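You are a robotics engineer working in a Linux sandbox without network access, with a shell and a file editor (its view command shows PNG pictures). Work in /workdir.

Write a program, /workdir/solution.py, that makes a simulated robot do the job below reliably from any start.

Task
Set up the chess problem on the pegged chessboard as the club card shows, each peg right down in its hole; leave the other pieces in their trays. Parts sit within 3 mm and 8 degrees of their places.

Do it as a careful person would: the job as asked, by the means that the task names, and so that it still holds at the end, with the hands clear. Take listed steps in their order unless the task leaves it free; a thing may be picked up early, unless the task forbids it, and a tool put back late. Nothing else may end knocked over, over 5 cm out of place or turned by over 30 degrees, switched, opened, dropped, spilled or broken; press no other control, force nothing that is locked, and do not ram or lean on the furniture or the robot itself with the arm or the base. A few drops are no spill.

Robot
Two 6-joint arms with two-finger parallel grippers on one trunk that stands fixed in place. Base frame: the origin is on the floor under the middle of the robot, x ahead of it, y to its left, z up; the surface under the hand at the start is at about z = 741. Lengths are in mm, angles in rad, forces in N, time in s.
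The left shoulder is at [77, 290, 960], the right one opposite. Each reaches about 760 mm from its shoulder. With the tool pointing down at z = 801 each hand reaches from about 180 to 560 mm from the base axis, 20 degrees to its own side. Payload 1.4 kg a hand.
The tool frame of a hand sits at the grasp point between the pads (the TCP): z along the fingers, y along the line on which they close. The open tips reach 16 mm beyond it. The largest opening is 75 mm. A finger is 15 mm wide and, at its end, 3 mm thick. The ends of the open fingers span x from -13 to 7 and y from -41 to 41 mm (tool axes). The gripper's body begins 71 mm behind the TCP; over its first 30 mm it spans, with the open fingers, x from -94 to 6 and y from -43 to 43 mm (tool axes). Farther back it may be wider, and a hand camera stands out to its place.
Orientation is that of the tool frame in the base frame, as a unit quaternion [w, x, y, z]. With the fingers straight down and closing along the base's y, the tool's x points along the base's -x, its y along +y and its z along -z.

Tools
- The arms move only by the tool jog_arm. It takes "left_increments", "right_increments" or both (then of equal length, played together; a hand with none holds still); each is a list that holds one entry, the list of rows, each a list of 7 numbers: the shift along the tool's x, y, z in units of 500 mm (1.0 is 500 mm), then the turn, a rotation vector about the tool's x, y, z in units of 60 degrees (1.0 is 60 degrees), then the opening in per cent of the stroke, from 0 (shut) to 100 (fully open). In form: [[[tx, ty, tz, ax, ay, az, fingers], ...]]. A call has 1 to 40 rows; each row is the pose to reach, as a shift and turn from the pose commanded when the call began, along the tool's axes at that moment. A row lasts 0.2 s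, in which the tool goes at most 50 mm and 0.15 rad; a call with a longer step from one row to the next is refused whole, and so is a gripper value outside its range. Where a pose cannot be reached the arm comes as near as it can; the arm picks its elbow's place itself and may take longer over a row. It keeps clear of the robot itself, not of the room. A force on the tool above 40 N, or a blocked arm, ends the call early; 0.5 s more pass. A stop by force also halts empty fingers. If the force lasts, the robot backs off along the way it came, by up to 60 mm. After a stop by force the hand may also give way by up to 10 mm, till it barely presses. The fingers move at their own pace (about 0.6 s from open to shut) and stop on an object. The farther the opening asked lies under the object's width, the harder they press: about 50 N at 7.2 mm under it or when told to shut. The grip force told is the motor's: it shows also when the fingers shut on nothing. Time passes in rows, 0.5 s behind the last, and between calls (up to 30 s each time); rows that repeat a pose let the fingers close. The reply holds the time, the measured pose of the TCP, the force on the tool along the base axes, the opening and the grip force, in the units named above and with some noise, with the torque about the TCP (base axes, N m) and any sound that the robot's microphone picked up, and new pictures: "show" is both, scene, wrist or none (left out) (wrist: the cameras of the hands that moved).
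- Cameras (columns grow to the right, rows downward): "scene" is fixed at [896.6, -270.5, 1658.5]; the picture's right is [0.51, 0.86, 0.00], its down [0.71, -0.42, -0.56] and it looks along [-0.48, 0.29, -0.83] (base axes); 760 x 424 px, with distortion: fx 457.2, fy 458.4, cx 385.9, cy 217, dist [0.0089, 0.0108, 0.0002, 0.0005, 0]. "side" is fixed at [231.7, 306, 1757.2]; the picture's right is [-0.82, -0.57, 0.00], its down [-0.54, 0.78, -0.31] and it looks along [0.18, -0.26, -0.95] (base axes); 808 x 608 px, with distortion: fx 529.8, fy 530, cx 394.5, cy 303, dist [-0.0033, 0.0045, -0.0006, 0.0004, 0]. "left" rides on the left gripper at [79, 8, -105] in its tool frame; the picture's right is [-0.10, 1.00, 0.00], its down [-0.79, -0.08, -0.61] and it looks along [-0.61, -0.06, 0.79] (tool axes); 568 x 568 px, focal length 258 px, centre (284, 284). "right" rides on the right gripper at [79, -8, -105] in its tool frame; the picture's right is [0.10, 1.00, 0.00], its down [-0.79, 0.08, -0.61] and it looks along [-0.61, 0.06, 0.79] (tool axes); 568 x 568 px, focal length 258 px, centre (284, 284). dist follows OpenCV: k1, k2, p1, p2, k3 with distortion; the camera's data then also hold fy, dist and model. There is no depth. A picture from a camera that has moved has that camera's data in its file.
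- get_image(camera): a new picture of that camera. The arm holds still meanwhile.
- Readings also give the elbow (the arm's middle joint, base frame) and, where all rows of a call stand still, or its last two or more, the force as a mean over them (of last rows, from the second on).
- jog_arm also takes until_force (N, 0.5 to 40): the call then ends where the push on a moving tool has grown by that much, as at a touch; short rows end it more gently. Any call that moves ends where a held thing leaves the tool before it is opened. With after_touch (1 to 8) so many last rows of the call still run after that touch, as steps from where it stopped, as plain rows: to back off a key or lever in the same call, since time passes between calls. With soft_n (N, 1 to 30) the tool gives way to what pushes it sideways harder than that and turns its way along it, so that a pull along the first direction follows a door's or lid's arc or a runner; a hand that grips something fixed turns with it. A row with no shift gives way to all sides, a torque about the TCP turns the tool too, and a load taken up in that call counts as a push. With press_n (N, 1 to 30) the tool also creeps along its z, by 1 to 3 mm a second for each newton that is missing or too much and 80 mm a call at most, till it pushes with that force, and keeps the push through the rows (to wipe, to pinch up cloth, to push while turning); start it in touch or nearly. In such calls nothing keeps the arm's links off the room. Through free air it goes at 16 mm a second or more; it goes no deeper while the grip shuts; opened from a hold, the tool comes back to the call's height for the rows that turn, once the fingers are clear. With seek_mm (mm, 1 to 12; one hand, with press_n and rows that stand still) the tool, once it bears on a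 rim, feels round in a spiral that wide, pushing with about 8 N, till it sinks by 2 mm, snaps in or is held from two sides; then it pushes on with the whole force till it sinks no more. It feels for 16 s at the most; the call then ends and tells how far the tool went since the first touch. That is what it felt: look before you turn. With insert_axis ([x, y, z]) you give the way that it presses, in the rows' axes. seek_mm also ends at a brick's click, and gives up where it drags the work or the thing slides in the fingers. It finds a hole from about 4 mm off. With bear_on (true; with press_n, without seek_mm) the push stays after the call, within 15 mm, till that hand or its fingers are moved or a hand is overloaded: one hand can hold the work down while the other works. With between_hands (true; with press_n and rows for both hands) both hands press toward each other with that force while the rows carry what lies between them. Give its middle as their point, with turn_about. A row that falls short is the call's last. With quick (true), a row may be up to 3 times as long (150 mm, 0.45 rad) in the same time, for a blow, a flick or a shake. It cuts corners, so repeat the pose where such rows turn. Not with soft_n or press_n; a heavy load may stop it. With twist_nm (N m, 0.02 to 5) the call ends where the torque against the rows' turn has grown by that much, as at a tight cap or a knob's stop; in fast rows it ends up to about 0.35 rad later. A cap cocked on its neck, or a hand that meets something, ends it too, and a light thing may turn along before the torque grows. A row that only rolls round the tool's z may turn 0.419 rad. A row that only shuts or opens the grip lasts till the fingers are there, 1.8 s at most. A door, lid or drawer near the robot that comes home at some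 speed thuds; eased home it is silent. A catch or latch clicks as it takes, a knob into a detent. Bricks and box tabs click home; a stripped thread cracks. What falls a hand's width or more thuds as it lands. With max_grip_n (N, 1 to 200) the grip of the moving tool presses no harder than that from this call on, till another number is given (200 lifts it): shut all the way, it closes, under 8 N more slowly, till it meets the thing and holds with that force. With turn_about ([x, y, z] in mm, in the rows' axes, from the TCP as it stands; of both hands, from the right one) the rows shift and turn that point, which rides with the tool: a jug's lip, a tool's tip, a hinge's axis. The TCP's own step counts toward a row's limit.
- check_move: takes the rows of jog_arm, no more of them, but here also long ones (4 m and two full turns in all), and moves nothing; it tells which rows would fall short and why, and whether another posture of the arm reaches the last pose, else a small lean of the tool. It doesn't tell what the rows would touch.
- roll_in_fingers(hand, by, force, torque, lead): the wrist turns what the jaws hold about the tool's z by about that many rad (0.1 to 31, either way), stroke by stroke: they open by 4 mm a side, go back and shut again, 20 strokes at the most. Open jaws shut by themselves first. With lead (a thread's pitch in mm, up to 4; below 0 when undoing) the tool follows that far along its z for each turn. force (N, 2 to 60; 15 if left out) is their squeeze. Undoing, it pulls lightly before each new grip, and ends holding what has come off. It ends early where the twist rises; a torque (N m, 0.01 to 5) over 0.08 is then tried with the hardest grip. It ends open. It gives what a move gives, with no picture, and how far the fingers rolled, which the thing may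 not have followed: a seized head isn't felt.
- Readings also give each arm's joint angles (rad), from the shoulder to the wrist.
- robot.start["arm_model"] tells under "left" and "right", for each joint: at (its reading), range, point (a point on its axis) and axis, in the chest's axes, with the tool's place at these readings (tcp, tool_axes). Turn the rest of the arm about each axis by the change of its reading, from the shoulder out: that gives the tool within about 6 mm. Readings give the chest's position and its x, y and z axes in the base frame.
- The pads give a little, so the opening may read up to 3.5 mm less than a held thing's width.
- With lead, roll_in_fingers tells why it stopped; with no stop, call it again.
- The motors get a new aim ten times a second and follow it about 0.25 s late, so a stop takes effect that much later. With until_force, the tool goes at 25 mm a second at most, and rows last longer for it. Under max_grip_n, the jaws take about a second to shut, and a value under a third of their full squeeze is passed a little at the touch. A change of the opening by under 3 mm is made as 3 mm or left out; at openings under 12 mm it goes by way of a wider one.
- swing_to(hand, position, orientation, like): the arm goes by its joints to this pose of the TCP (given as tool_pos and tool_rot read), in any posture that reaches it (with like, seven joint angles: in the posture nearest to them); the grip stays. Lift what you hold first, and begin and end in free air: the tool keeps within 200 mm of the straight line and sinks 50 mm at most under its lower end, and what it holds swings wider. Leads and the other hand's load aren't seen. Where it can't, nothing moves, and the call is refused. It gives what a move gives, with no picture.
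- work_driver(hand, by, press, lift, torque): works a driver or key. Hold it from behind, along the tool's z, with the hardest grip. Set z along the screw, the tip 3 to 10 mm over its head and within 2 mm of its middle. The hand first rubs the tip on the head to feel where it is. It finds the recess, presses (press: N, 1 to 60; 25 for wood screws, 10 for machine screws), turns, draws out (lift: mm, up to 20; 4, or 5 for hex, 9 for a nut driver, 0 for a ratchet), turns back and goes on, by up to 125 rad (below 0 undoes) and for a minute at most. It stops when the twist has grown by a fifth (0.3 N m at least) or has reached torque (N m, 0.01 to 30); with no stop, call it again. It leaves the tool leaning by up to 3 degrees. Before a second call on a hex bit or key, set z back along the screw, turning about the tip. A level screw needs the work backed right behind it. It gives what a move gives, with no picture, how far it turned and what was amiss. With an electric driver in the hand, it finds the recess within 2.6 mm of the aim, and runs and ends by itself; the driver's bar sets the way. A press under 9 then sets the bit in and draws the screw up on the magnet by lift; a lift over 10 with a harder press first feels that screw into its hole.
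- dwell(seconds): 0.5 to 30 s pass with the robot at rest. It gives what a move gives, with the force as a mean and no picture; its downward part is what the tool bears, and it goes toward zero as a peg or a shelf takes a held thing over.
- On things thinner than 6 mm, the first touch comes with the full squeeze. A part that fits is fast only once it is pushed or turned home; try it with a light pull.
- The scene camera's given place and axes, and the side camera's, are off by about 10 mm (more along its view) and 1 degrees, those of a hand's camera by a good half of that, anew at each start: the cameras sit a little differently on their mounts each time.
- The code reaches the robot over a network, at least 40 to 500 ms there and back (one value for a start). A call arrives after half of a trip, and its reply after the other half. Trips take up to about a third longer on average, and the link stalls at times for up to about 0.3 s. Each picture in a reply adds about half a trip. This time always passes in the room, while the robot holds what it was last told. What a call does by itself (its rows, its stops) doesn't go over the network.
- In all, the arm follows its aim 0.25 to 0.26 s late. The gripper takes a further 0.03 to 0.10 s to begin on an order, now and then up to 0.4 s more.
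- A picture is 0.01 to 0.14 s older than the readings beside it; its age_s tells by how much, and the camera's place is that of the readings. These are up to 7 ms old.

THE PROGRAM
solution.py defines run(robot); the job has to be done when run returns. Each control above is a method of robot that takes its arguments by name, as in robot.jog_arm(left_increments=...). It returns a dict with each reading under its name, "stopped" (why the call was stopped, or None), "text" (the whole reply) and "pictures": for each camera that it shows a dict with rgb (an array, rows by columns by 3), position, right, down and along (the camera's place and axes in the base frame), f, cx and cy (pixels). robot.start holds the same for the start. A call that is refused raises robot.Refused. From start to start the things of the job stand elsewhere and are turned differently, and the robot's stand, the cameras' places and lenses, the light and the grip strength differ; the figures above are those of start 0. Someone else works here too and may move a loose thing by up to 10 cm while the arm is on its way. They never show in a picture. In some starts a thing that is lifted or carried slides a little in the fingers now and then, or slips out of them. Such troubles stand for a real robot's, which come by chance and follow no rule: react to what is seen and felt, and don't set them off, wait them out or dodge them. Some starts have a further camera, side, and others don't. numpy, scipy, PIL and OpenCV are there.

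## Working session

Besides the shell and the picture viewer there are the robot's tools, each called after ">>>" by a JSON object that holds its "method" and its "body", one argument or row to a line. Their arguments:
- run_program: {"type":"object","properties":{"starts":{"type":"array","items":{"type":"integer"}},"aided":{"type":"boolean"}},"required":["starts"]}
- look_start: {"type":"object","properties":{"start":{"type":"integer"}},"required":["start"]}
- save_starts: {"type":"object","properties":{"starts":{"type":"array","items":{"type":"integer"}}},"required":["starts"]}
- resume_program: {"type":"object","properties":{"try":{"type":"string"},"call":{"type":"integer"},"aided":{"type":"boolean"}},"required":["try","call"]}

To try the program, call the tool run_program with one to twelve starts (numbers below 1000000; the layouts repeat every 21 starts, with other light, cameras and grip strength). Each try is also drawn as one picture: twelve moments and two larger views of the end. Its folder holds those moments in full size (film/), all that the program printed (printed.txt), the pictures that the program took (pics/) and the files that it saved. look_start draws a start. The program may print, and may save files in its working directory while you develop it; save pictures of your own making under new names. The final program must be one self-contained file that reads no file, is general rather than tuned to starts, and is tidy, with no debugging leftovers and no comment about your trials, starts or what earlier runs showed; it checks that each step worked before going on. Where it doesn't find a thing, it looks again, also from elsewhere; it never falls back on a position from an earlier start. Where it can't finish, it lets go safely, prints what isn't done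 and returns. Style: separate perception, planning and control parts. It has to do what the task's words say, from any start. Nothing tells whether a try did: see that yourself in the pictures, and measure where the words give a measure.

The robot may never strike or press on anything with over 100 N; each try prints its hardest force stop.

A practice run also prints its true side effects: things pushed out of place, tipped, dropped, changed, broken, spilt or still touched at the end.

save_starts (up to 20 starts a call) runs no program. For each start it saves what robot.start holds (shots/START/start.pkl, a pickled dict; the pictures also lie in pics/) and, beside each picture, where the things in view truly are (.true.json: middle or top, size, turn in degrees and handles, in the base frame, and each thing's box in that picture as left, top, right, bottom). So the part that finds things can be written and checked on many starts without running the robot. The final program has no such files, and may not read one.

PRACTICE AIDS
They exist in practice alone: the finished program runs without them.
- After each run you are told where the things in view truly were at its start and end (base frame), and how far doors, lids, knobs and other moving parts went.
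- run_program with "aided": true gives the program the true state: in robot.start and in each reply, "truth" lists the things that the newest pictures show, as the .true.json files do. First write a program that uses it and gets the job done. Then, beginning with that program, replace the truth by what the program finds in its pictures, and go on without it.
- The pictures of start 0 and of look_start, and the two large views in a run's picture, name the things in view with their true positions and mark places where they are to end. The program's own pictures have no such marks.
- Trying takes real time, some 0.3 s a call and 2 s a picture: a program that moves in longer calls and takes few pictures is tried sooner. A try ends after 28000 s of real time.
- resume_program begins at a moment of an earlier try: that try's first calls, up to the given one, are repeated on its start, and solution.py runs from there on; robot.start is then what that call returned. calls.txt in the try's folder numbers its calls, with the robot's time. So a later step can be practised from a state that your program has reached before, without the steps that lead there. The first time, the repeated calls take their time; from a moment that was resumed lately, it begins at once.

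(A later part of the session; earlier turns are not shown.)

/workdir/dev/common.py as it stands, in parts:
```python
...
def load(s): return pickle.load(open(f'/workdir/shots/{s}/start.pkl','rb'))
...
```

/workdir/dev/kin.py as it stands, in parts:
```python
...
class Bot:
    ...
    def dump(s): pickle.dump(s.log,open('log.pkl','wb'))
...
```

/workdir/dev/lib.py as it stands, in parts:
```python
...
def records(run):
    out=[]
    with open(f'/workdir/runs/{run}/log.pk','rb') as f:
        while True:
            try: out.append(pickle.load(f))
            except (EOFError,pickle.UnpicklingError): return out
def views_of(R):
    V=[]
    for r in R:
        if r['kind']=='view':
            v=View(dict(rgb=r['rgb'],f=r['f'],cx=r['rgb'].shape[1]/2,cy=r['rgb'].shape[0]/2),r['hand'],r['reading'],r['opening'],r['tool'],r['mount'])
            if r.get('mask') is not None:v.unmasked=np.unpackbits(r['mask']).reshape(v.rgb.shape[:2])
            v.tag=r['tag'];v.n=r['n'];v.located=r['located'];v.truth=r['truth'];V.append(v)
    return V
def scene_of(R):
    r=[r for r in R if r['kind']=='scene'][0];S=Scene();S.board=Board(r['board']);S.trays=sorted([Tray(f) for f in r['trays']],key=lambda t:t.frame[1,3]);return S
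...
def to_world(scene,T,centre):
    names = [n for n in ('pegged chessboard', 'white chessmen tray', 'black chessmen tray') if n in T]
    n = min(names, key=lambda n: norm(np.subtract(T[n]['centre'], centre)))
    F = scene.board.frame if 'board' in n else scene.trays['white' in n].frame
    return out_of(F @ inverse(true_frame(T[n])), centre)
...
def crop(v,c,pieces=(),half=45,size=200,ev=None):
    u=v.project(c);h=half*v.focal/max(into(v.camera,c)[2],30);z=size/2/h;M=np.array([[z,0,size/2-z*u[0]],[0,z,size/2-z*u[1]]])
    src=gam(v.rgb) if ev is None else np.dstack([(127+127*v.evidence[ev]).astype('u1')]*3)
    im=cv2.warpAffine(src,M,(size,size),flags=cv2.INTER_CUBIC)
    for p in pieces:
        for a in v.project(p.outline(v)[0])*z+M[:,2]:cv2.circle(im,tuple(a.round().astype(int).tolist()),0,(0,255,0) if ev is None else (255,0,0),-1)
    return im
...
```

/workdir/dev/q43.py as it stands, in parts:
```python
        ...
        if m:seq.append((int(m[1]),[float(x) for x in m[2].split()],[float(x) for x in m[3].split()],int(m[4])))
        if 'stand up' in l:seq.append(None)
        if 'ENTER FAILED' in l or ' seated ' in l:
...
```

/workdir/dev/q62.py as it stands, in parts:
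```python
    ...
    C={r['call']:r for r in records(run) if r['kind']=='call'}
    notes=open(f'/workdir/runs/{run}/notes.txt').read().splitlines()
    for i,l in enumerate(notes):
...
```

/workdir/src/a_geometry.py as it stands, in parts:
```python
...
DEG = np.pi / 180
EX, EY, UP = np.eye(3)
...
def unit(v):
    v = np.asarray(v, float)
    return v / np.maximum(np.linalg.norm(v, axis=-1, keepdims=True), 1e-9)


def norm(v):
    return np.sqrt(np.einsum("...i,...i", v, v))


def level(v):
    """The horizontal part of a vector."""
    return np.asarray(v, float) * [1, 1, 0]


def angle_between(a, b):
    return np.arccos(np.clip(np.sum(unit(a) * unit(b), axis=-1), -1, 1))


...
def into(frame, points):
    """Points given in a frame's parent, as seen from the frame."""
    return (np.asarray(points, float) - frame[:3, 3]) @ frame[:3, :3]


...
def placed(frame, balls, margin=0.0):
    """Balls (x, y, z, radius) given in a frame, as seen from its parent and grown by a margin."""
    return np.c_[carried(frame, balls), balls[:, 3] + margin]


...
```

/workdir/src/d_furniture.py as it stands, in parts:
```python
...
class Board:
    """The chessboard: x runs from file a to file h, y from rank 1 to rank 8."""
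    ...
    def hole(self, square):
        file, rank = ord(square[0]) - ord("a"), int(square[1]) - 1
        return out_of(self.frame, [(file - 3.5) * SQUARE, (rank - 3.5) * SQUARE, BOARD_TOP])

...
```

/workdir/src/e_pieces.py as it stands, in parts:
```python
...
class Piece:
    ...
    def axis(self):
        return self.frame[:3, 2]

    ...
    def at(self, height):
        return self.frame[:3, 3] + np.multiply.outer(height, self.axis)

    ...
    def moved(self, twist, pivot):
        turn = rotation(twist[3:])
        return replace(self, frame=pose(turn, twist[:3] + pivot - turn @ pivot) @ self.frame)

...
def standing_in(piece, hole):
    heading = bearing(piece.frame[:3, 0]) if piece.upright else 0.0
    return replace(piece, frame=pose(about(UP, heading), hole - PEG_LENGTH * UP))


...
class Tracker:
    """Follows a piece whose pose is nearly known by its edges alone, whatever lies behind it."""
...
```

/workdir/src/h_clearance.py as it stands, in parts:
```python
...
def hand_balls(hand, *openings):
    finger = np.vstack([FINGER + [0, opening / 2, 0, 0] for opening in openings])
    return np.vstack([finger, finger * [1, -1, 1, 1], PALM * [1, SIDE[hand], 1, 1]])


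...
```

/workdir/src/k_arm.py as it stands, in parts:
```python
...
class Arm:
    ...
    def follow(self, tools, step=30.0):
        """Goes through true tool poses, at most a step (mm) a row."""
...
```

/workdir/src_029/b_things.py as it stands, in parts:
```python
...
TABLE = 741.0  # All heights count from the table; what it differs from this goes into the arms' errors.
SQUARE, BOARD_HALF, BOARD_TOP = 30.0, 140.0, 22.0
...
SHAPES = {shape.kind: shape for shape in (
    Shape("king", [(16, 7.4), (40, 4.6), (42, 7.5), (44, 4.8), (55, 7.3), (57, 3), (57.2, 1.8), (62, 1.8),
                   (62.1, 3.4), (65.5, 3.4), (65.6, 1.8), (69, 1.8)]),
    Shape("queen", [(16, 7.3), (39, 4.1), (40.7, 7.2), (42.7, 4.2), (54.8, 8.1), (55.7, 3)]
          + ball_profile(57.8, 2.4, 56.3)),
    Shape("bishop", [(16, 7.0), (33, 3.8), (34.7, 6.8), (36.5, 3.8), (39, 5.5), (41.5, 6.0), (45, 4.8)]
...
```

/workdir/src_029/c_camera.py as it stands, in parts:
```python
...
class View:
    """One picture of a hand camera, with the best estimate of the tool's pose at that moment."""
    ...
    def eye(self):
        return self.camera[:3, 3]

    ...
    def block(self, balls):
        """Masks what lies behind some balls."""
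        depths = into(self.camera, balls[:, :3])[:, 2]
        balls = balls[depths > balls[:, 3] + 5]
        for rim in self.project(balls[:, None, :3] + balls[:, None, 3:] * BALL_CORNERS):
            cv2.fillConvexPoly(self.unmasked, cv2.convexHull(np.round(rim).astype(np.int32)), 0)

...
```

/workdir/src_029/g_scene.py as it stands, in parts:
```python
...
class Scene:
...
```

```bash
cd /workdir/dev && export OMP_NUM_THREADS=1 OPENBLAS_NUM_THREADS=1 && sed -n '/^def crop/,$p' lib.py; cat > q63.py <<'P'
from lib import *
F,D=pickle.load(open('/workdir/v/q61.pk','rb'));S=Scene();S.board=Board(F);B=F[:3,:3];hole=S.board.hole('g2')
V={k:View(dict(rgb=r,f=f,cx=284,cy=284),h,rd_,op,T,m) for k,(r,f,h,rd_,op,T,m) in D.items()}
ims=[]
for a,b,z in ((605,606,15),(611,612,3),(618,619,3),(622,623,-4),(633,634,-6),(637,638,-8)):
    V[b].block(placed(V[a].tool,hand_balls('left',V[a].opening),.8))
    fw=unit(level(hole-V[a].eye));res=[]
    for lean in (0,7,14,21):
      for dx in ((0,-4,-8) if a<637 else (-8,-12)):
        p=standing_in(Piece('white',SHAPES['pawn'],np.eye(4)),hole+(10+z)*UP+dx*(fw if a<637 else B[:,0]));p=p.moved(np.r_[0,0,0,np.cross(UP,fw)*lean*DEG],p.at(0.))
        q,ag=Tracker(S,[V[a],V[b]],p).follow(p,p.at(20),np.eye(3),.6*Tracker.ROUGHLY_KNOWN)
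        q,ag=Tracker(S,[V[a],V[b]],p).follow(q,q.at(20),np.eye(3),.3*Tracker.ROUGHLY_KNOWN)
        res.append((ag,q))
    res.sort(key=lambda r:-r[0])
    for ag,q in res[:7:3]:print(a,'%.2f'%ag,'tip',(q.at(0.)-hole)@B,'head',(q.at(33.)-hole)@B,'lean %.1f'%(q.axis@fw/DEG),'head in tool',into(V[a].tool,q.at(33.)))
    q=res[0][1]
    ims+=[crop(V[k],q.middle,ps,42,330) for k in (a,b) for ps in ([],[q])]
cv2.imwrite('/workdir/v/z.png',np.vstack([np.hstack(ims[k:k+4]) for k in range(4,24,4)])[...,::-1])
P
python q63.py
```

```text
def crop(v,c,pieces=(),half=45,size=200,ev=None):
    u=v.project(c);h=half*v.focal/max(into(v.camera,c)[2],30);z=size/2/h;M=np.array([[z,0,size/2-z*u[0]],[0,z,size/2-z*u[1]]])
    src=gam(v.rgb) if ev is None else np.dstack([(127+127*v.evidence[ev]).astype('u1')]*3)
    im=cv2.warpAffine(src,M,(size,size),flags=cv2.INTER_CUBIC)
    for p in pieces:
        for a in v.project(p.outline(v)[0])*z+M[:,2]:cv2.circle(im,tuple(a.round().astype(int).tolist()),0,(0,255,0) if ev is None else (255,0,0),-1)
    return im
class _NoRobot:
    class Refused(Exception):pass
def state(path):
    st=pickle.load(open('/workdir/runs/'+path+'.pk','rb'));c=Crew.__new__(Crew);S=c.scene=Scene()
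    S.board=Board(st['board']);S.trays=[Tray(f) for f in st['trays']];S.pieces=[Piece(a,SHAPES[k],f) for a,k,f in st['pieces']];c.arms={};S.problem=st['extra']['problem'];S.failed_poses=st['extra'].get('failed',[])
    for h,d in st['arms'].items():
        a=c.arms[h]=Arm.__new__(Arm);a.robot=_NoRobot();a.hand=h
        a.command,a.aim,a.reading,a.opening=d['command'],d['aim'],d['reading'],d['opening']
        e=a.eye=Eye.__new__(Eye);e.hand=h;e.mount=d['mount'];e.given_mount=d['given'];e.errors=ArmErrors(h);vars(e.errors).update(d['err'])
    return c,st
605 0.64 tip [-0.7   0.5  15.39] head [ 4.    4.77 47.78] lean 11.0 head in tool [-3.52  0.11 12.93]
605 0.57 tip [-2.06 -0.59 15.31] head [ 1.43  2.91 47.93] lean 8.5 head in tool [-1.83  0.43 10.27]
605 0.55 tip [-2.86 -1.22 15.95] head [ 3.01  4.42 47.93] lean 14.1 head in tool [-3.08  0.5  12.05]
611 0.70 tip [-1.89 -0.67  1.99] head [ 3.97  4.57 34.04] lean 13.6 head in tool [-3.96  0.23 14.02]
611 0.68 tip [0.63 1.51 1.46] head [ 0.84  1.44 34.46] lean 0.2 head in tool [-1.66 -0.07 10.23]
611 0.62 tip [-2.78 -1.43  2.03] head [-0.38  1.81 34.78] lean 6.7 head in tool [-1.5  1.   9.5]
618 0.72 tip [0.7  0.98 2.84] head [ 3.74  3.43 35.61] lean 6.8 head in tool [-3.2   0.09 11.85]
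618 0.68 tip [-1.37 -0.79  3.42] head [ 6.33  6.06 34.77] lean 17.9 head in tool [-4.71  0.37 15.3 ]
618 0.65 tip [-2.65 -1.78  3.58] head [ 2.25  3.1  35.85] lean 11.9 head in tool [-2.58  0.82 10.64]
622 0.63 tip [-2.57 -2.58 -3.4 ] head [ 2.74  1.93 28.86] lean 12.1 head in tool [-2.66  0.31 10.62]
622 0.63 tip [-2.08 -2.22 -3.69] head [ 1.69  1.17 28.92] lean 8.8 head in tool [-1.94  0.42  9.55]
622 0.60 tip [-2.52 -2.62 -3.7 ] head [ 1.27  0.95 28.88] lean 9.0 head in tool [-1.63  0.53  9.2 ]
633 0.68 tip [-0.42 -0.87 -7.28] head [ 6.48  5.24 24.41] lean 16.0 head in tool [-3.29  0.36 12.4 ]
633 0.65 tip [-1.03 -1.07 -6.59] head [ 8.07  6.1  24.31] lean 20.1 head in tool [-4.22 -0.03 13.91]
633 0.55 tip [-0.34 -0.58 -7.74] head [ 1.28  1.15 25.18] lean 4.1 head in tool [-0.16  0.64  6.53]
637 0.72 tip [-11.28  -1.21 -12.27] head [-13.27   0.26  20.64] lean -1.1 head in tool [37.84 10.81 29.23]
637 0.53 tip [-11.55  -0.25 -10.54] head [-10.49   0.9   22.43] lean 2.7 head in tool [34.87  9.53 30.16]
637 0.46 tip [-12.3   -1.33 -11.81] head [-5.29  2.31 20.23] lean 13.4 head in tool [33.67  7.19 35.35]
```

View /workdir/v/z.png

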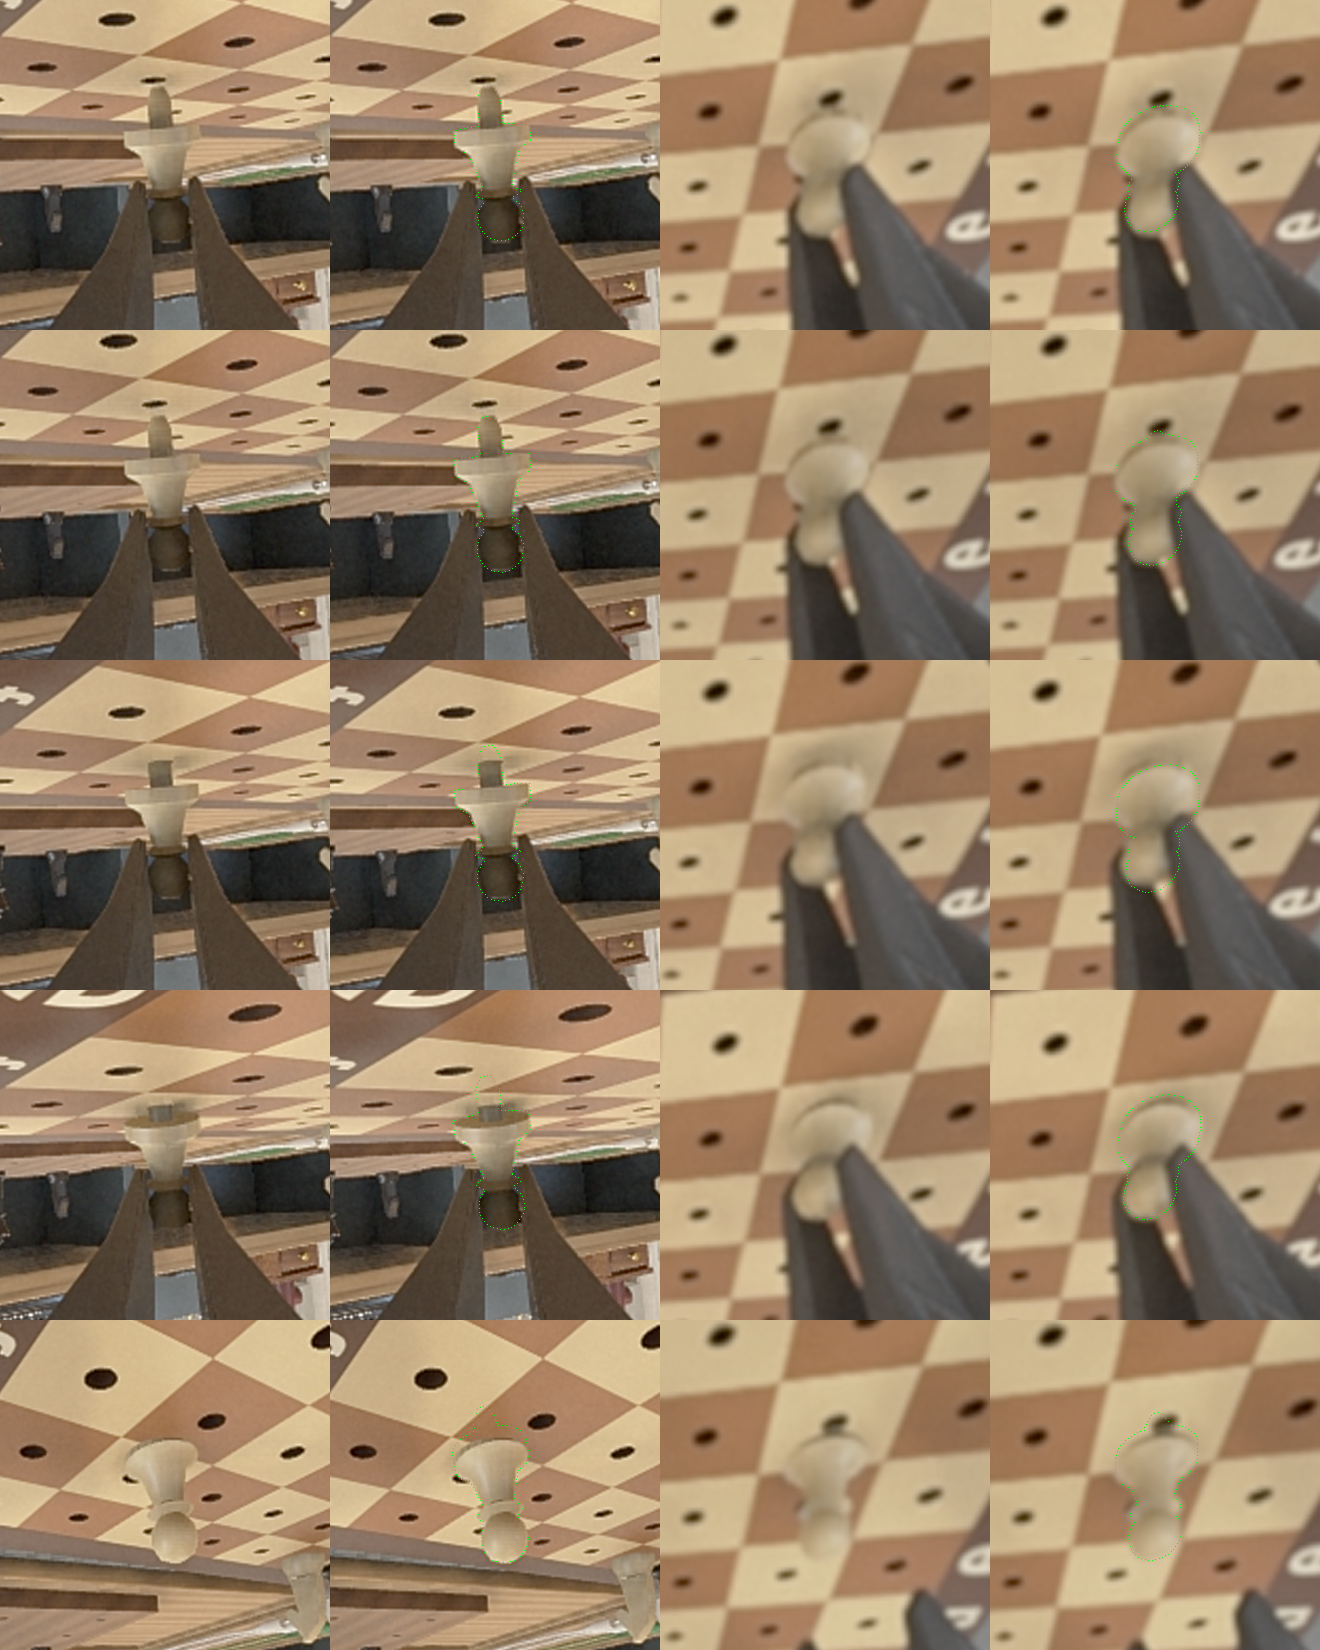

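```bash
cd /workdir/dev && for a in "029_start119 478 504" "028_start101 580 608" "028_start110 330 360"; do echo $a; ./n.sh $a 250 | grep -v locate | sed 's/dtip \[[^]]*\]//' ; done; cat ../src/i_paths.py | sed -n '/^def best_lookout/,$p'; cat hg.py hv.py; ls ../held | head; ls ../held | wc -l
```

```text
029_start119 478 504
[478] held 0.76/0.76 open 10.6 pivot [-1.5 0.1 5.9] gamma 20 out 0  tilt 4 tip [-0.1 -0.4 2.1]  d[0.2 0.3 -0.2] tilt 4 @478
[483] held 0.61/0.64/0.62/0.55/0.51/0.52 open 10.6 pivot [-1.9 1.7 3.2] gamma 14 out 6  tilt 11 tip [1.2 -3. -3.2]  d[0.9 0.3 3.1] tilt 4 @483
[483] ENTER FAILED
[487] held 0.72/0.76 open 10.6 pivot [-1.5 0.7 5.9] gamma 19 out 2  tilt 5 tip [0. -0.9 2.1]  d[-0.4 0.4 -0.3] tilt 4 @487
[490] held 0.73/0.75 open 10.6 pivot [-1.6 0.4 6.] gamma 20 out 1  tilt 4 tip [-0.6 -0.1 1.]  d[0. -0.2 -0.4] tilt 4 @490
[494] held 0.61/0.62/0.58/0.56/0.49/0.48 open 10.6 pivot [-3.2 0.2 2.6] gamma 21 out 1  tilt 2 tip [-0.5 -0.1 -1.7]  d[-0.7 0.4 2.9] tilt 4 @494
[500] held 0.65/0.66 open 10.6 pivot [-2.8 0.9 2.4] gamma 21 out 3  tilt 4 tip [0.1 -1.2 -6.7]  d[0.2 0.1 2.9] tilt 0 @500
[504] seated 0.69 white pawn [489.9 -51.5 772.7] tilt 0 head 0  d[0.4 -0. -0.3] tilt 0 @504
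[504] ADVANCE g1 0 surprises 0 cpu 255
028_start101 580 608
[581] held 0.71/0.71 open 10.7 pivot [-1.6 -0.3 5.5] gamma 17 out -1  tilt 1 tip [-1.2 1. 15.5]  d[0.1 -1.1 -0.9] tilt 0 @581
[582] over [473.4 65.1 805.5] tilt 17 head -27 roll -1
[589] held 0.64/0.63 open 10.7 pivot [-1.3 -0.3 5.3] gamma 16 out -0  tilt 1 tip [-0.2 -0.8 1.6]  d[-0.1 -0.5 -0.8] tilt 1 @589
[594] held 0.67/0.69 open 10.7 pivot [-1.5 0. 5.5] gamma 17 out 0  tilt 1 tip [-0.6 -0.6 1.9]  d[0.6 -1.1 -0.5] tilt 1 @594
[599] held 0.61/0.69 open 10.7 pivot [-1.9 -0.6 1.5] gamma 15 out -2  tilt 3 tip [0.3 0.2 -1.5]  d[-0.3 -0.6 3.1] tilt 1 @599
[604] held 0.57/0.67 open 10.7 pivot [1.5 -0.1 1.2] gamma 3 out -1  tilt 15 tip [4.4 -2.2 -6.4]  d[0.2 -0.8 2.6] tilt 0 @604
[608] seated 0.73 white pawn [475.4 64. 772.7] tilt 0 head 0  d[0.2 -1. -0.3] tilt 0 @608
[608] ADVANCE g1 0 surprises 0 cpu 280
028_start110 330 360
[330] held 0.56/0.56/0.52/0.55/0.45/0.54 open 10.8 pivot [-1.2 -0.5 4.6] gamma 36 out -1  tilt 2 tip [0.1 -1.3 1.8]  d[0.4 -0.2 0.5] tilt 1 @330
[337] held 0.64/0.66 open 10.8 pivot [-1.8 -0.1 5.5] gamma 37 out 0  tilt 3 tip [-2.3 0.4 0.7]  d[0.8 1. -0.6] tilt 1 @337
[344] held 0.62/0.63/0.54/0.60/0.48/0.50 open 10.8 pivot [-0.6 -0.3 4.1] gamma 35 out -1  tilt 1 tip [0.7 -0.7 3.2]  d[0.8 -0.9 0.9] tilt 0 @344
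[351] held 0.60/0.60/0.52/0.57/0.49/0.60 open 10.8 pivot [-3.4 -0.3 2.8] gamma 33 out -1  tilt 2 tip [0.1 1.6 -5.]  d[0.4 2. 2.7] tilt 1 @351
[356] held 0.63/0.67 open 10.8 pivot [-3.4 -0.3 2.5] gamma 35 out -1  tilt 2 tip [-0.1 0.3 -6.5]  d[1.1 1.2 3.2] tilt 1 @356
[360] seated 0.72 white pawn [518.4 224.7 772.7] tilt 0 head 0  d[0.7 0.5 -0.3] tilt 0 @360
[360] ADVANCE g7 0 surprises 0 cpu 166
def best_lookout(room, piece, other_eye, cover):
    """The viewpoint with the best sight of an upright piece: past the other pieces and a cover of
    balls, with no piece of its colour behind it, and across the sight line of another eye."""
    target, marks = piece.at(15.0), piece.at([8.0, 15.0, 22.0, 29.0])
    tools = np.concatenate([viewpoints(room, target, distance, 40.0, aside * DEG)
                            for distance in (190, 230, 280, 340, 420) for aside in (0, -25, 25)])
    if not len(tools):
        return None
    rays = (tools @ room.eye.mount)[:, :3, 3] - target
    alike = [other for other in room.pieces if other.colour == piece.colour]
    hidden = np.maximum(behind_balls(target + rays, marks, np.vstack([cover, balls_of(room.pieces)]) + [0, 0, 0, 2]),
                        0.5 * behind_balls(target - rays, marks, balls_of(alike) + [0, 0, 0, 5])).mean(-1)
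    across = np.sin(angle_between(rays, other_eye - target))
    return tools[np.argmin(2 * hidden + 2 * (1 - across) + norm(rays) / 250 + 4 * (unit(rays)[:, 2] - 0.52)**2
                           + shortfall(room.marks_seen(tools), 0, 15))]
"hg.py part parts: replays the collected held fits"
from lib import *
import lib
if os.environ.get('PATCH'):exec(open(os.environ['PATCH']).read(),vars(lib));from lib import *
o=[];names=[];t0=time.time()
for f in sorted(glob.glob('/workdir/held/*.pk')):
    d=pickle.load(open(f,'rb'));r=d['fit'];vs=views_of(d['views']);S=scene_of([d['scene']]);S.pieces=[Piece(a,SHAPES[k],F) for a,k,F in r['others']];p=Piece(r['piece'][0],SHAPES[r['piece'][1]],r['prior'])
    new,ag=Tracker(S,vs,p).follow_held(p,r['pivot'],r['axes'],r['spreads'][0]/2.5)
    o.append((d['bad'],norm(new.middle-d['c']),abs(angle_between(new.axis,UP)/DEG-d['tilt']),ag));names.append(f.split('/')[-1][:-3])
o=np.array(o);pickle.dump((names,o),open(f'/tmp/hg_{sys.argv[1]}.pk','wb'))
for b in(1,0):
    x=o[o[:,0]==b];print(sys.argv[1],'bad' if b else 'good',len(x),'mean',x[:,1:].mean(0),'off',((x[:,1]>2.4)|(x[:,2]>4.5)).sum(),'far off',((x[:,1]>3.5)|(x[:,2]>8)).sum(),'unseen',(x[:,3]<Tracker.GOOD_FIT).sum(),f'{time.time()-t0:.0f}s')
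"hv.py result step offset: pictures of bad held fits"
from lib import *
import lib
if os.environ.get('PATCH'):exec(open(os.environ['PATCH']).read(),vars(lib));from lib import *
names,o=pickle.load(open(f'/tmp/hg_{sys.argv[1]}.pk','rb'));ims=[]
import collections
bad=[n for n,x in zip(names,o) if x[1]>3.5 or x[2]>8];print(collections.Counter(n.rsplit('_',1)[0] for n in bad))
for n in bad[int(sys.argv[3])::int(sys.argv[2])][:15]:
    d=pickle.load(open(f'/workdir/held/{n}.pk','rb'));r=d['fit'];vs=views_of(d['views']);S=scene_of([d['scene']]);S.pieces=[Piece(a,SHAPES[k],F) for a,k,F in r['others']];p=Piece(r['piece'][0],SHAPES[r['piece'][1]],r['prior'])
    T=Tracker(S,vs,p);new,ag=T.follow_held(p,r['pivot'],r['axes'],r['spreads'][0]/2.5)
    print(n,new.middle-d['c'],round(angle_between(new.axis,UP)/DEG),d['tilt'],round(ag,2))
    for v in vs:
        v.rgb=v.rgb.copy();v.rgb[...,2]=np.where(T.free[v]>0,v.rgb[...,2],np.minimum(v.rgb[...,2].astype(int)+50,255));ims.append(crop(v,new.middle,[new],half=new.shape.length*.7,size=250))
save('q50.png',grid(ims,6,(250,250)))
023_start13_169.pk
023_start13_251.pk
023_start13_694.pk
023_start13_712.pk
023_start14_209.pk
023_start14_260.pk
023_start14_279.pk
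023_start14_282.pk
023_start14_472.pk
023_start14_478.pk
242
```

```bash
cd /workdir/dev && export OMP_NUM_THREADS=1 OPENBLAS_NUM_THREADS=1 && grep -l "held/" *.py; cat $(grep -l "held/" *.py | grep -v "hg.py\|hv.py" | head -1)
```

```text
ex_held.py
hg.py
hv.py
"collects two-view held fits: all bad ones and some good ones"
from lib import *
import collections
rng=np.random.default_rng(1);os.makedirs('/workdir/held',exist_ok=True)
for run in sys.argv[1:]:
    R=records(run);V={r['n']:r for r in R if r['kind']=='view'};G=collections.defaultdict(list);FT={};TT={};SC={};sc=None
    for r in R:
        if r['kind']=='scene':sc=r
        for t in (r.get('reply') or {}).get('truth') or []:
            if 'chessboard' in t['name']:FT={**FT,t['name']:t}
        if r['kind']=='fit' and len(r['views'])==2 and r['spreads'][0]>r['spreads'][1]*1.2:G[r['call']].append(r);TT[r['call']]=FT;SC[r['call']]=sc
    k0=0
    for n,g in G.items():
        r=g[0];vs=[V.get(k) for k in r['views']];S=scene_of([SC[n]]);p=Piece(r['piece'][0],SHAPES[r['piece'][1]],r['prior'])
        if None in vs:continue
        ts=[t for v in vs for t in v['truth'] or [] if t['name']==f'{p.colour} pegged {p.shape.kind}']
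        if not ts:continue
        t=min(ts,key=lambda t:norm(to_world(S,TT[n],t['centre'])-p.middle));c=to_world(S,TT[n],t['centre'])
        if norm(c-p.middle)>15:continue
        k=int(np.argmax([a['agree']-.12*angle_between(a['piece'][2][:3,2],p.axis) for a in g]));old=replace(p,frame=g[k]['piece'][2])
        bad=norm(old.middle-c)>2.4 or abs(angle_between(old.axis,UP)/DEG-t['tilt'])>4.5
        if bad or rng.random()<.1:pickle.dump(dict(fit=r,views=vs,scene=SC[n],c=c,tilt=t['tilt'],bad=bad),open(f'/workdir/held/{run}_{n}.pk','wb'));k0+=1
    print(run,k0,end='; ',flush=True)
```

```bash
cd /workdir/dev && export OMP_NUM_THREADS=1 OPENBLAS_NUM_THREADS=1 && ls ../runs | cut -c1-3 | uniq -c | tail -9 | tr '\n' ';' && cat > ex_seq.py <<'P'
"collects the sequences of held fits of each setting-in"
from lib import *
import collections,re
os.makedirs('/workdir/seq',exist_ok=True)
for run in sys.argv[1:]:
    run=os.path.basename(run)
    R=records(run);V={r['n']:r for r in R if r['kind']=='view'};G=collections.defaultdict(list);FT={};TT={};SC={};sc=None;C={r['call']:r for r in R if r['kind']=='call'}
    for r in R:
        if r['kind']=='scene':sc=r
        for t in (r.get('reply') or {}).get('truth') or []:
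            if 'chessboard' in t['name']:FT={**FT,t['name']:t}
        if r['kind']=='fit' and r['spreads'][0]>r['spreads'][1]*1.2:G[r['call']].append(r);TT[r['call']]=FT;SC[r['call']]=sc
    notes=[(int(l[1:l.index(']')]),l) for l in open(f'/workdir/runs/{run}/notes.txt') if re.match(r'\[\d+\]',l)]
    plans=[n for n,l in notes if ' PLAN ' in l]+[10**6];ups=[n for n,l in notes if 'stand up' in l]
    for a,b in zip(plans,plans[1:]):
        seq=[];last=None
        for n in [n for n in G if a<n<=b]:
            g=G[n];r=g[0];vs=[V.get(k) for k in r['views']];S=scene_of([SC[n]]);p=Piece(r['piece'][0],SHAPES[r['piece'][1]],r['prior'])
            if None in vs:break
            ts=[t for v in vs for t in v['truth'] or [] if t['name']==f'{p.colour} pegged {p.shape.kind}'];c=t=None
            if ts:
                t=min(ts,key=lambda t:norm(to_world(S,TT[n],t['centre'])-p.middle));c=to_world(S,TT[n],t['centre'])
                if norm(c-p.middle)>15:c=t=None
            k=int(np.argmax([x['agree']-.12*angle_between(x['piece'][2][:3,2],p.axis) for x in g]))
            seq.append(dict(n=n,fit=r,old=g[k]['piece'][2],ag=g[k]['agree'],views=[dict(v,truth=None) for v in vs],c=c,t=t,up=last in ups,scene=SC[n]));last=n
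        if any(len(s['views'])==2 for s in seq):pickle.dump(seq,open(f'/workdir/seq/{p.colour}_{p.shape.kind}_{run}_{a}.pk','wb'))
P
(python ex_seq.py ../runs/02[67]_* & python ex_seq.py ../runs/02[89]_* ; wait); ls ../seq | cut -d_ -f1,2 | uniq -c; du -sh ../seq
cat > q64.py <<'P'
from lib import *
import collections
o=collections.defaultdict(list)
for f in sorted(glob.glob('/workdir/seq/*_02[89]_*.pk')):
    for s in pickle.load(open(f,'rb')):
        if len(s['views'])==2 and s['c'] is not None:
            p=Piece(s['fit']['piece'][0],SHAPES[s['fit']['piece'][1]],s['old']);z=s['c'][2]-p.shape.length/2-TABLE-BOARD_TOP
            o[str(p),'high' if z>8 else 'over' if z>-1.5 else 'in' if z>-8.5 else 'home'].append([norm((p.middle-s['c'])[:2]),(p.middle-s['c'])[2],angle_between(p.axis,UP)/DEG-s['t']['tilt'],s['ag']])
print(s['t'])
for k in sorted(o):
    x=np.array(o[k]);print(k,len(x),'mean',x.mean(0),'xy>2',(x[:,0]>2).sum(),'z>2',(abs(x[:,1])>2).sum(),'tilt>4',(abs(x[:,2])>4).sum())
P
python q64.py
```

```text
      1 022;      9 023;      3 024;      7 025;     10 026;     12 028;     12 029;     12 030;     12 031;     33 black_king
     70 black_pawn
     38 black_rook
     33 white_king
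     33 white_knight
     33 white_pawn
     34 white_queen
3.5G	../seq
{'name': 'white pegged queen', 'centre': [582.0, 136.0, 786.0], 'size': [19.0, 19.0, 60.0], 'yaw': 65.0, 'tilt': 7, 'foot_top_z': [755.0, 817.0]}
('black king', 'high') 24 mean [ 1.02 -0.1   0.27  0.7 ] xy>2 1 z>2 0 tilt>4 0
('black king', 'home') 24 mean [ 0.94 -0.42  0.01  0.7 ] xy>2 0 z>2 0 tilt>4 0
('black king', 'in') 29 mean [ 0.83 -0.35  0.09  0.69] xy>2 0 z>2 0 tilt>4 0
('black king', 'over') 50 mean [ 0.98 -0.16  0.1   0.71] xy>2 0 z>2 0 tilt>4 0
('black pawn', 'high') 54 mean [ 1.17 -0.32 -0.72  0.72] xy>2 5 z>2 1 tilt>4 3
('black pawn', 'home') 50 mean [ 1.   -0.18  0.15  0.73] xy>2 1 z>2 0 tilt>4 3
('black pawn', 'in') 69 mean [ 0.94 -0.2  -0.4   0.72] xy>2 1 z>2 0 tilt>4 4
('black pawn', 'over') 118 mean [ 1.22 -0.23 -0.62  0.71] xy>2 14 z>2 0 tilt>4 7
('black rook', 'high') 30 mean [ 1.31 -1.11 -0.15  0.74] xy>2 3 z>2 3 tilt>4 0
('black rook', 'home') 26 mean [ 0.91 -0.25 -0.3   0.74] xy>2 1 z>2 0 tilt>4 0
('black rook', 'in') 34 mean [ 0.88 -0.37 -0.06  0.74] xy>2 1 z>2 0 tilt>4 0
('black rook', 'over') 59 mean [ 0.95 -0.59 -0.03  0.73] xy>2 2 z>2 2 tilt>4 1
('white king', 'high') 24 mean [ 0.82 -0.28  0.24  0.74] xy>2 1 z>2 0 tilt>4 0
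('white king', 'home') 25 mean [ 0.78 -0.14  0.52  0.72] xy>2 0 z>2 0 tilt>4 0
('white king', 'in') 26 mean [ 0.62 -0.23  0.43  0.73] xy>2 0 z>2 0 tilt>4 0
('white king', 'over') 48 mean [ 0.79 -0.32  0.55  0.74] xy>2 1 z>2 0 tilt>4 0
('white knight', 'high') 24 mean [ 1.02 -0.55  0.3   0.74] xy>2 0 z>2 0 tilt>4 0
('white knight', 'home') 16 mean [ 0.72 -0.24  0.27  0.74] xy>2 0 z>2 0 tilt>4 0
('white knight', 'in') 38 mean [ 0.91 -0.5   0.16  0.73] xy>2 0 z>2 0 tilt>4 1
('white knight', 'over') 51 mean [ 0.88 -0.48  0.31  0.72] xy>2 0 z>2 1 tilt>4 2
('white pawn', 'high') 26 mean [ 0.77 -0.22 -0.09  0.71] xy>2 0 z>2 0 tilt>4 1
('white pawn', 'home') 25 mean [0.8  0.73 1.34 0.7 ] xy>2 0 z>2 6 tilt>4 2
('white pawn', 'in') 44 mean [1.12 0.38 0.83 0.68] xy>2 6 z>2 7 tilt>4 8
('white pawn', 'over') 72 mean [ 0.91 -0.16  1.62  0.71] xy>2 3 z>2 1 tilt>4 7
('white queen', 'high') 24 mean [ 0.58 -0.33  0.38  0.73] xy>2 0 z>2 0 tilt>4 0
('white queen', 'home') 22 mean [ 0.56 -0.46  0.19  0.69] xy>2 0 z>2 0 tilt>4 0
('white queen', 'in') 30 mean [ 0.54 -0.41  0.28  0.71] xy>2 0 z>2 0 tilt>4 0
('white queen', 'over') 47 mean [ 0.57 -0.46  0.19  0.73] xy>2 0 z>2 0 tilt>4 0
```

```bash
cd /workdir/dev && export OMP_NUM_THREADS=1 OPENBLAS_NUM_THREADS=1 && cat > q65.py <<'P'
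from lib import *
ims=[]
for f in sorted(glob.glob('/workdir/seq/white_pawn_02[89]_*.pk')):
    k=0
    for s in pickle.load(open(f,'rb')):
        if len(s['views'])==2 and s['c'] is not None and k<1:
            p=Piece(s['fit']['piece'][0],SHAPES[s['fit']['piece'][1]],s['old'])
            if abs((p.middle-s['c'])[2])>2 or abs(angle_between(p.axis,UP)/DEG-s['t']['tilt'])>4:
                k+=1;print(f[13:],s['n'],p.middle-s['c'],round(angle_between(p.axis,UP)/DEG),s['t']['tilt'])
                for v in views_of(s['views']):ims+=[crop(v,s['c'],[],30,200),crop(v,s['c'],[p],30,200)]
while len(ims)%8:ims.append(ims[0]*0)
cv2.imwrite('/workdir/v/z.png',np.vstack([np.hstack(ims[k:k+8]) for k in range(0,len(ims),8)])[...,::-1])
P
python q65.py
```

```text
white_pawn_028_start100_596.pk 633 [ 0.33 -1.13  2.38] 5 4
white_pawn_028_start101_561.pk 599 [-0.34 -0.64  3.13] 3 1
white_pawn_028_start103_587.pk 609 [-0.71  0.65  0.01] 15 7
white_pawn_028_start107_559.pk 602 [ 0.61 -0.22  2.8 ] 15 0
white_pawn_028_start109_323.pk 356 [-0.86  0.14  3.73] 4 2
white_pawn_028_start110_284.pk 307 [ 1.65  3.62 -1.55] 20 5
white_pawn_029_start114_535.pk 552 [-1.69  0.89 -1.18] 16 8
white_pawn_029_start118_488.pk 525 [-1.03  1.74 -0.56] 7 13
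white_pawn_029_start119_456.pk 483 [0.95 0.34 3.05] 11 4
white_pawn_029_start131_261.pk 312 [0.81 1.25 3.34] 4 4
```

View /workdir/v/z.png

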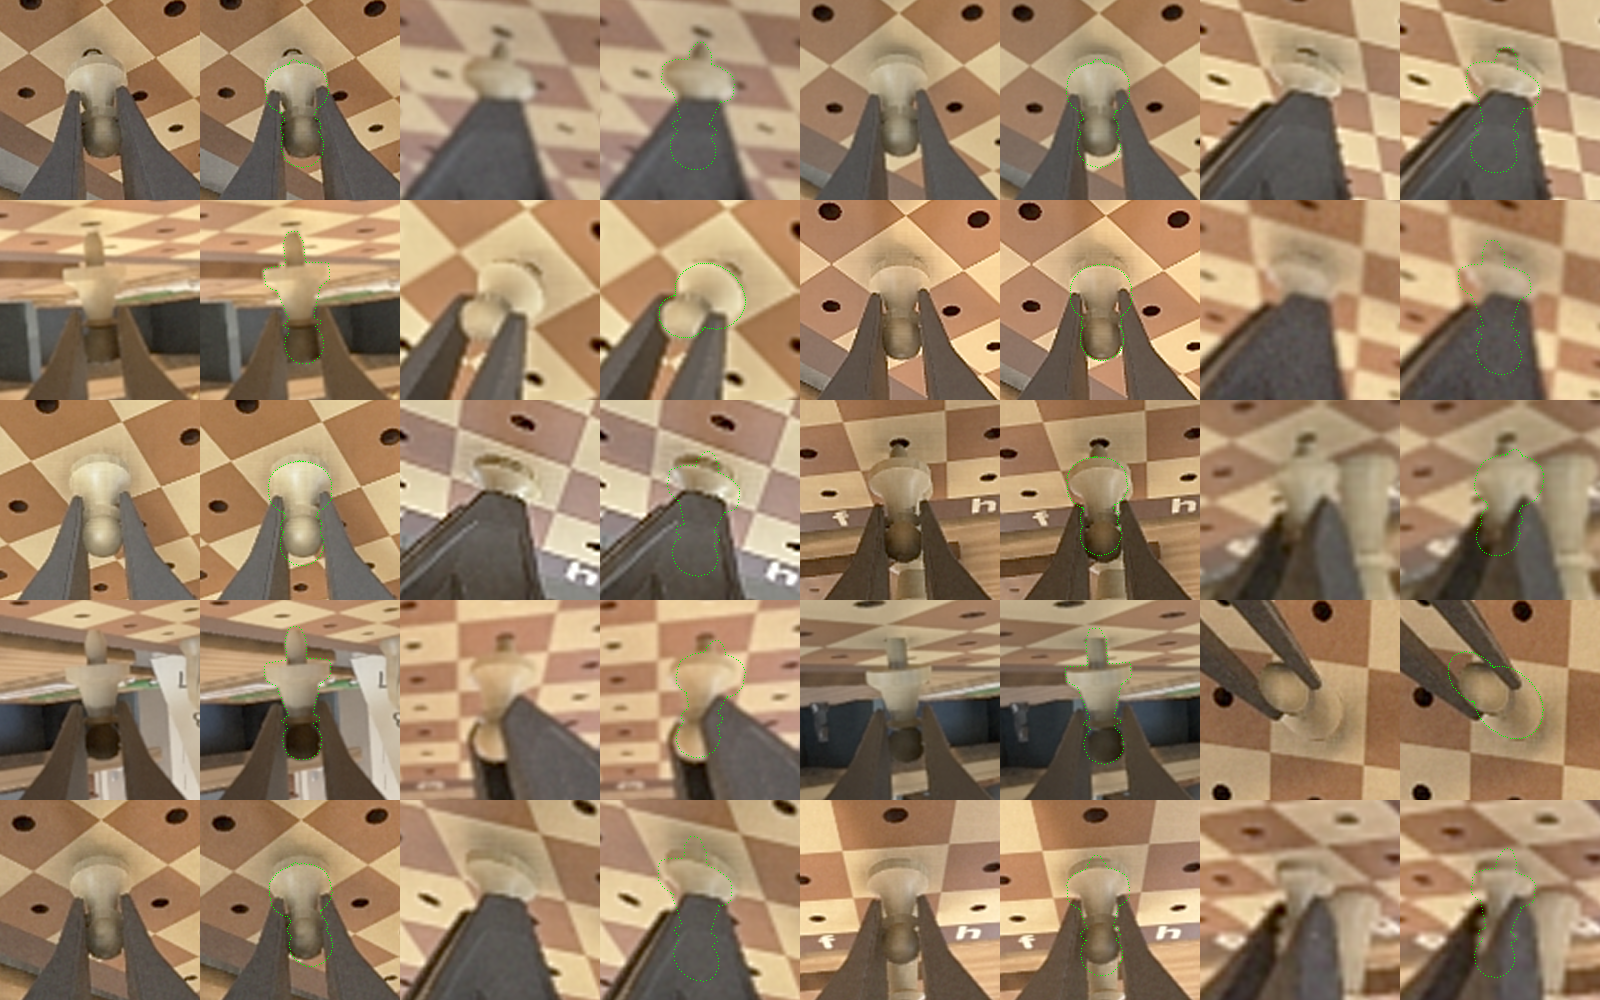

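```bash
cd /workdir; ls; cmp solution.py runs/031_start228/solution.py && echo same; [ -d src_031 ] || cp -r src src_031; wc -l src/*.py
```

```text
build.sh
calls
cloth
dev
held
over
pics
runs
seq
shots
solution.py
src
src_023
src_026
src_028
src_029
start0
surv
v
same
   208 src/a_geometry.py
   133 src/b_things.py
   251 src/c_camera.py
   327 src/d_furniture.py
   393 src/e_pieces.py
   101 src/f_card.py
   156 src/g_scene.py
   167 src/h_clearance.py
    92 src/i_paths.py
   376 src/j_grasps.py
   113 src/k_arm.py
   162 src/l_crew.py
   264 src/m_handling.py
   182 src/n_job.py
  2925 total
```

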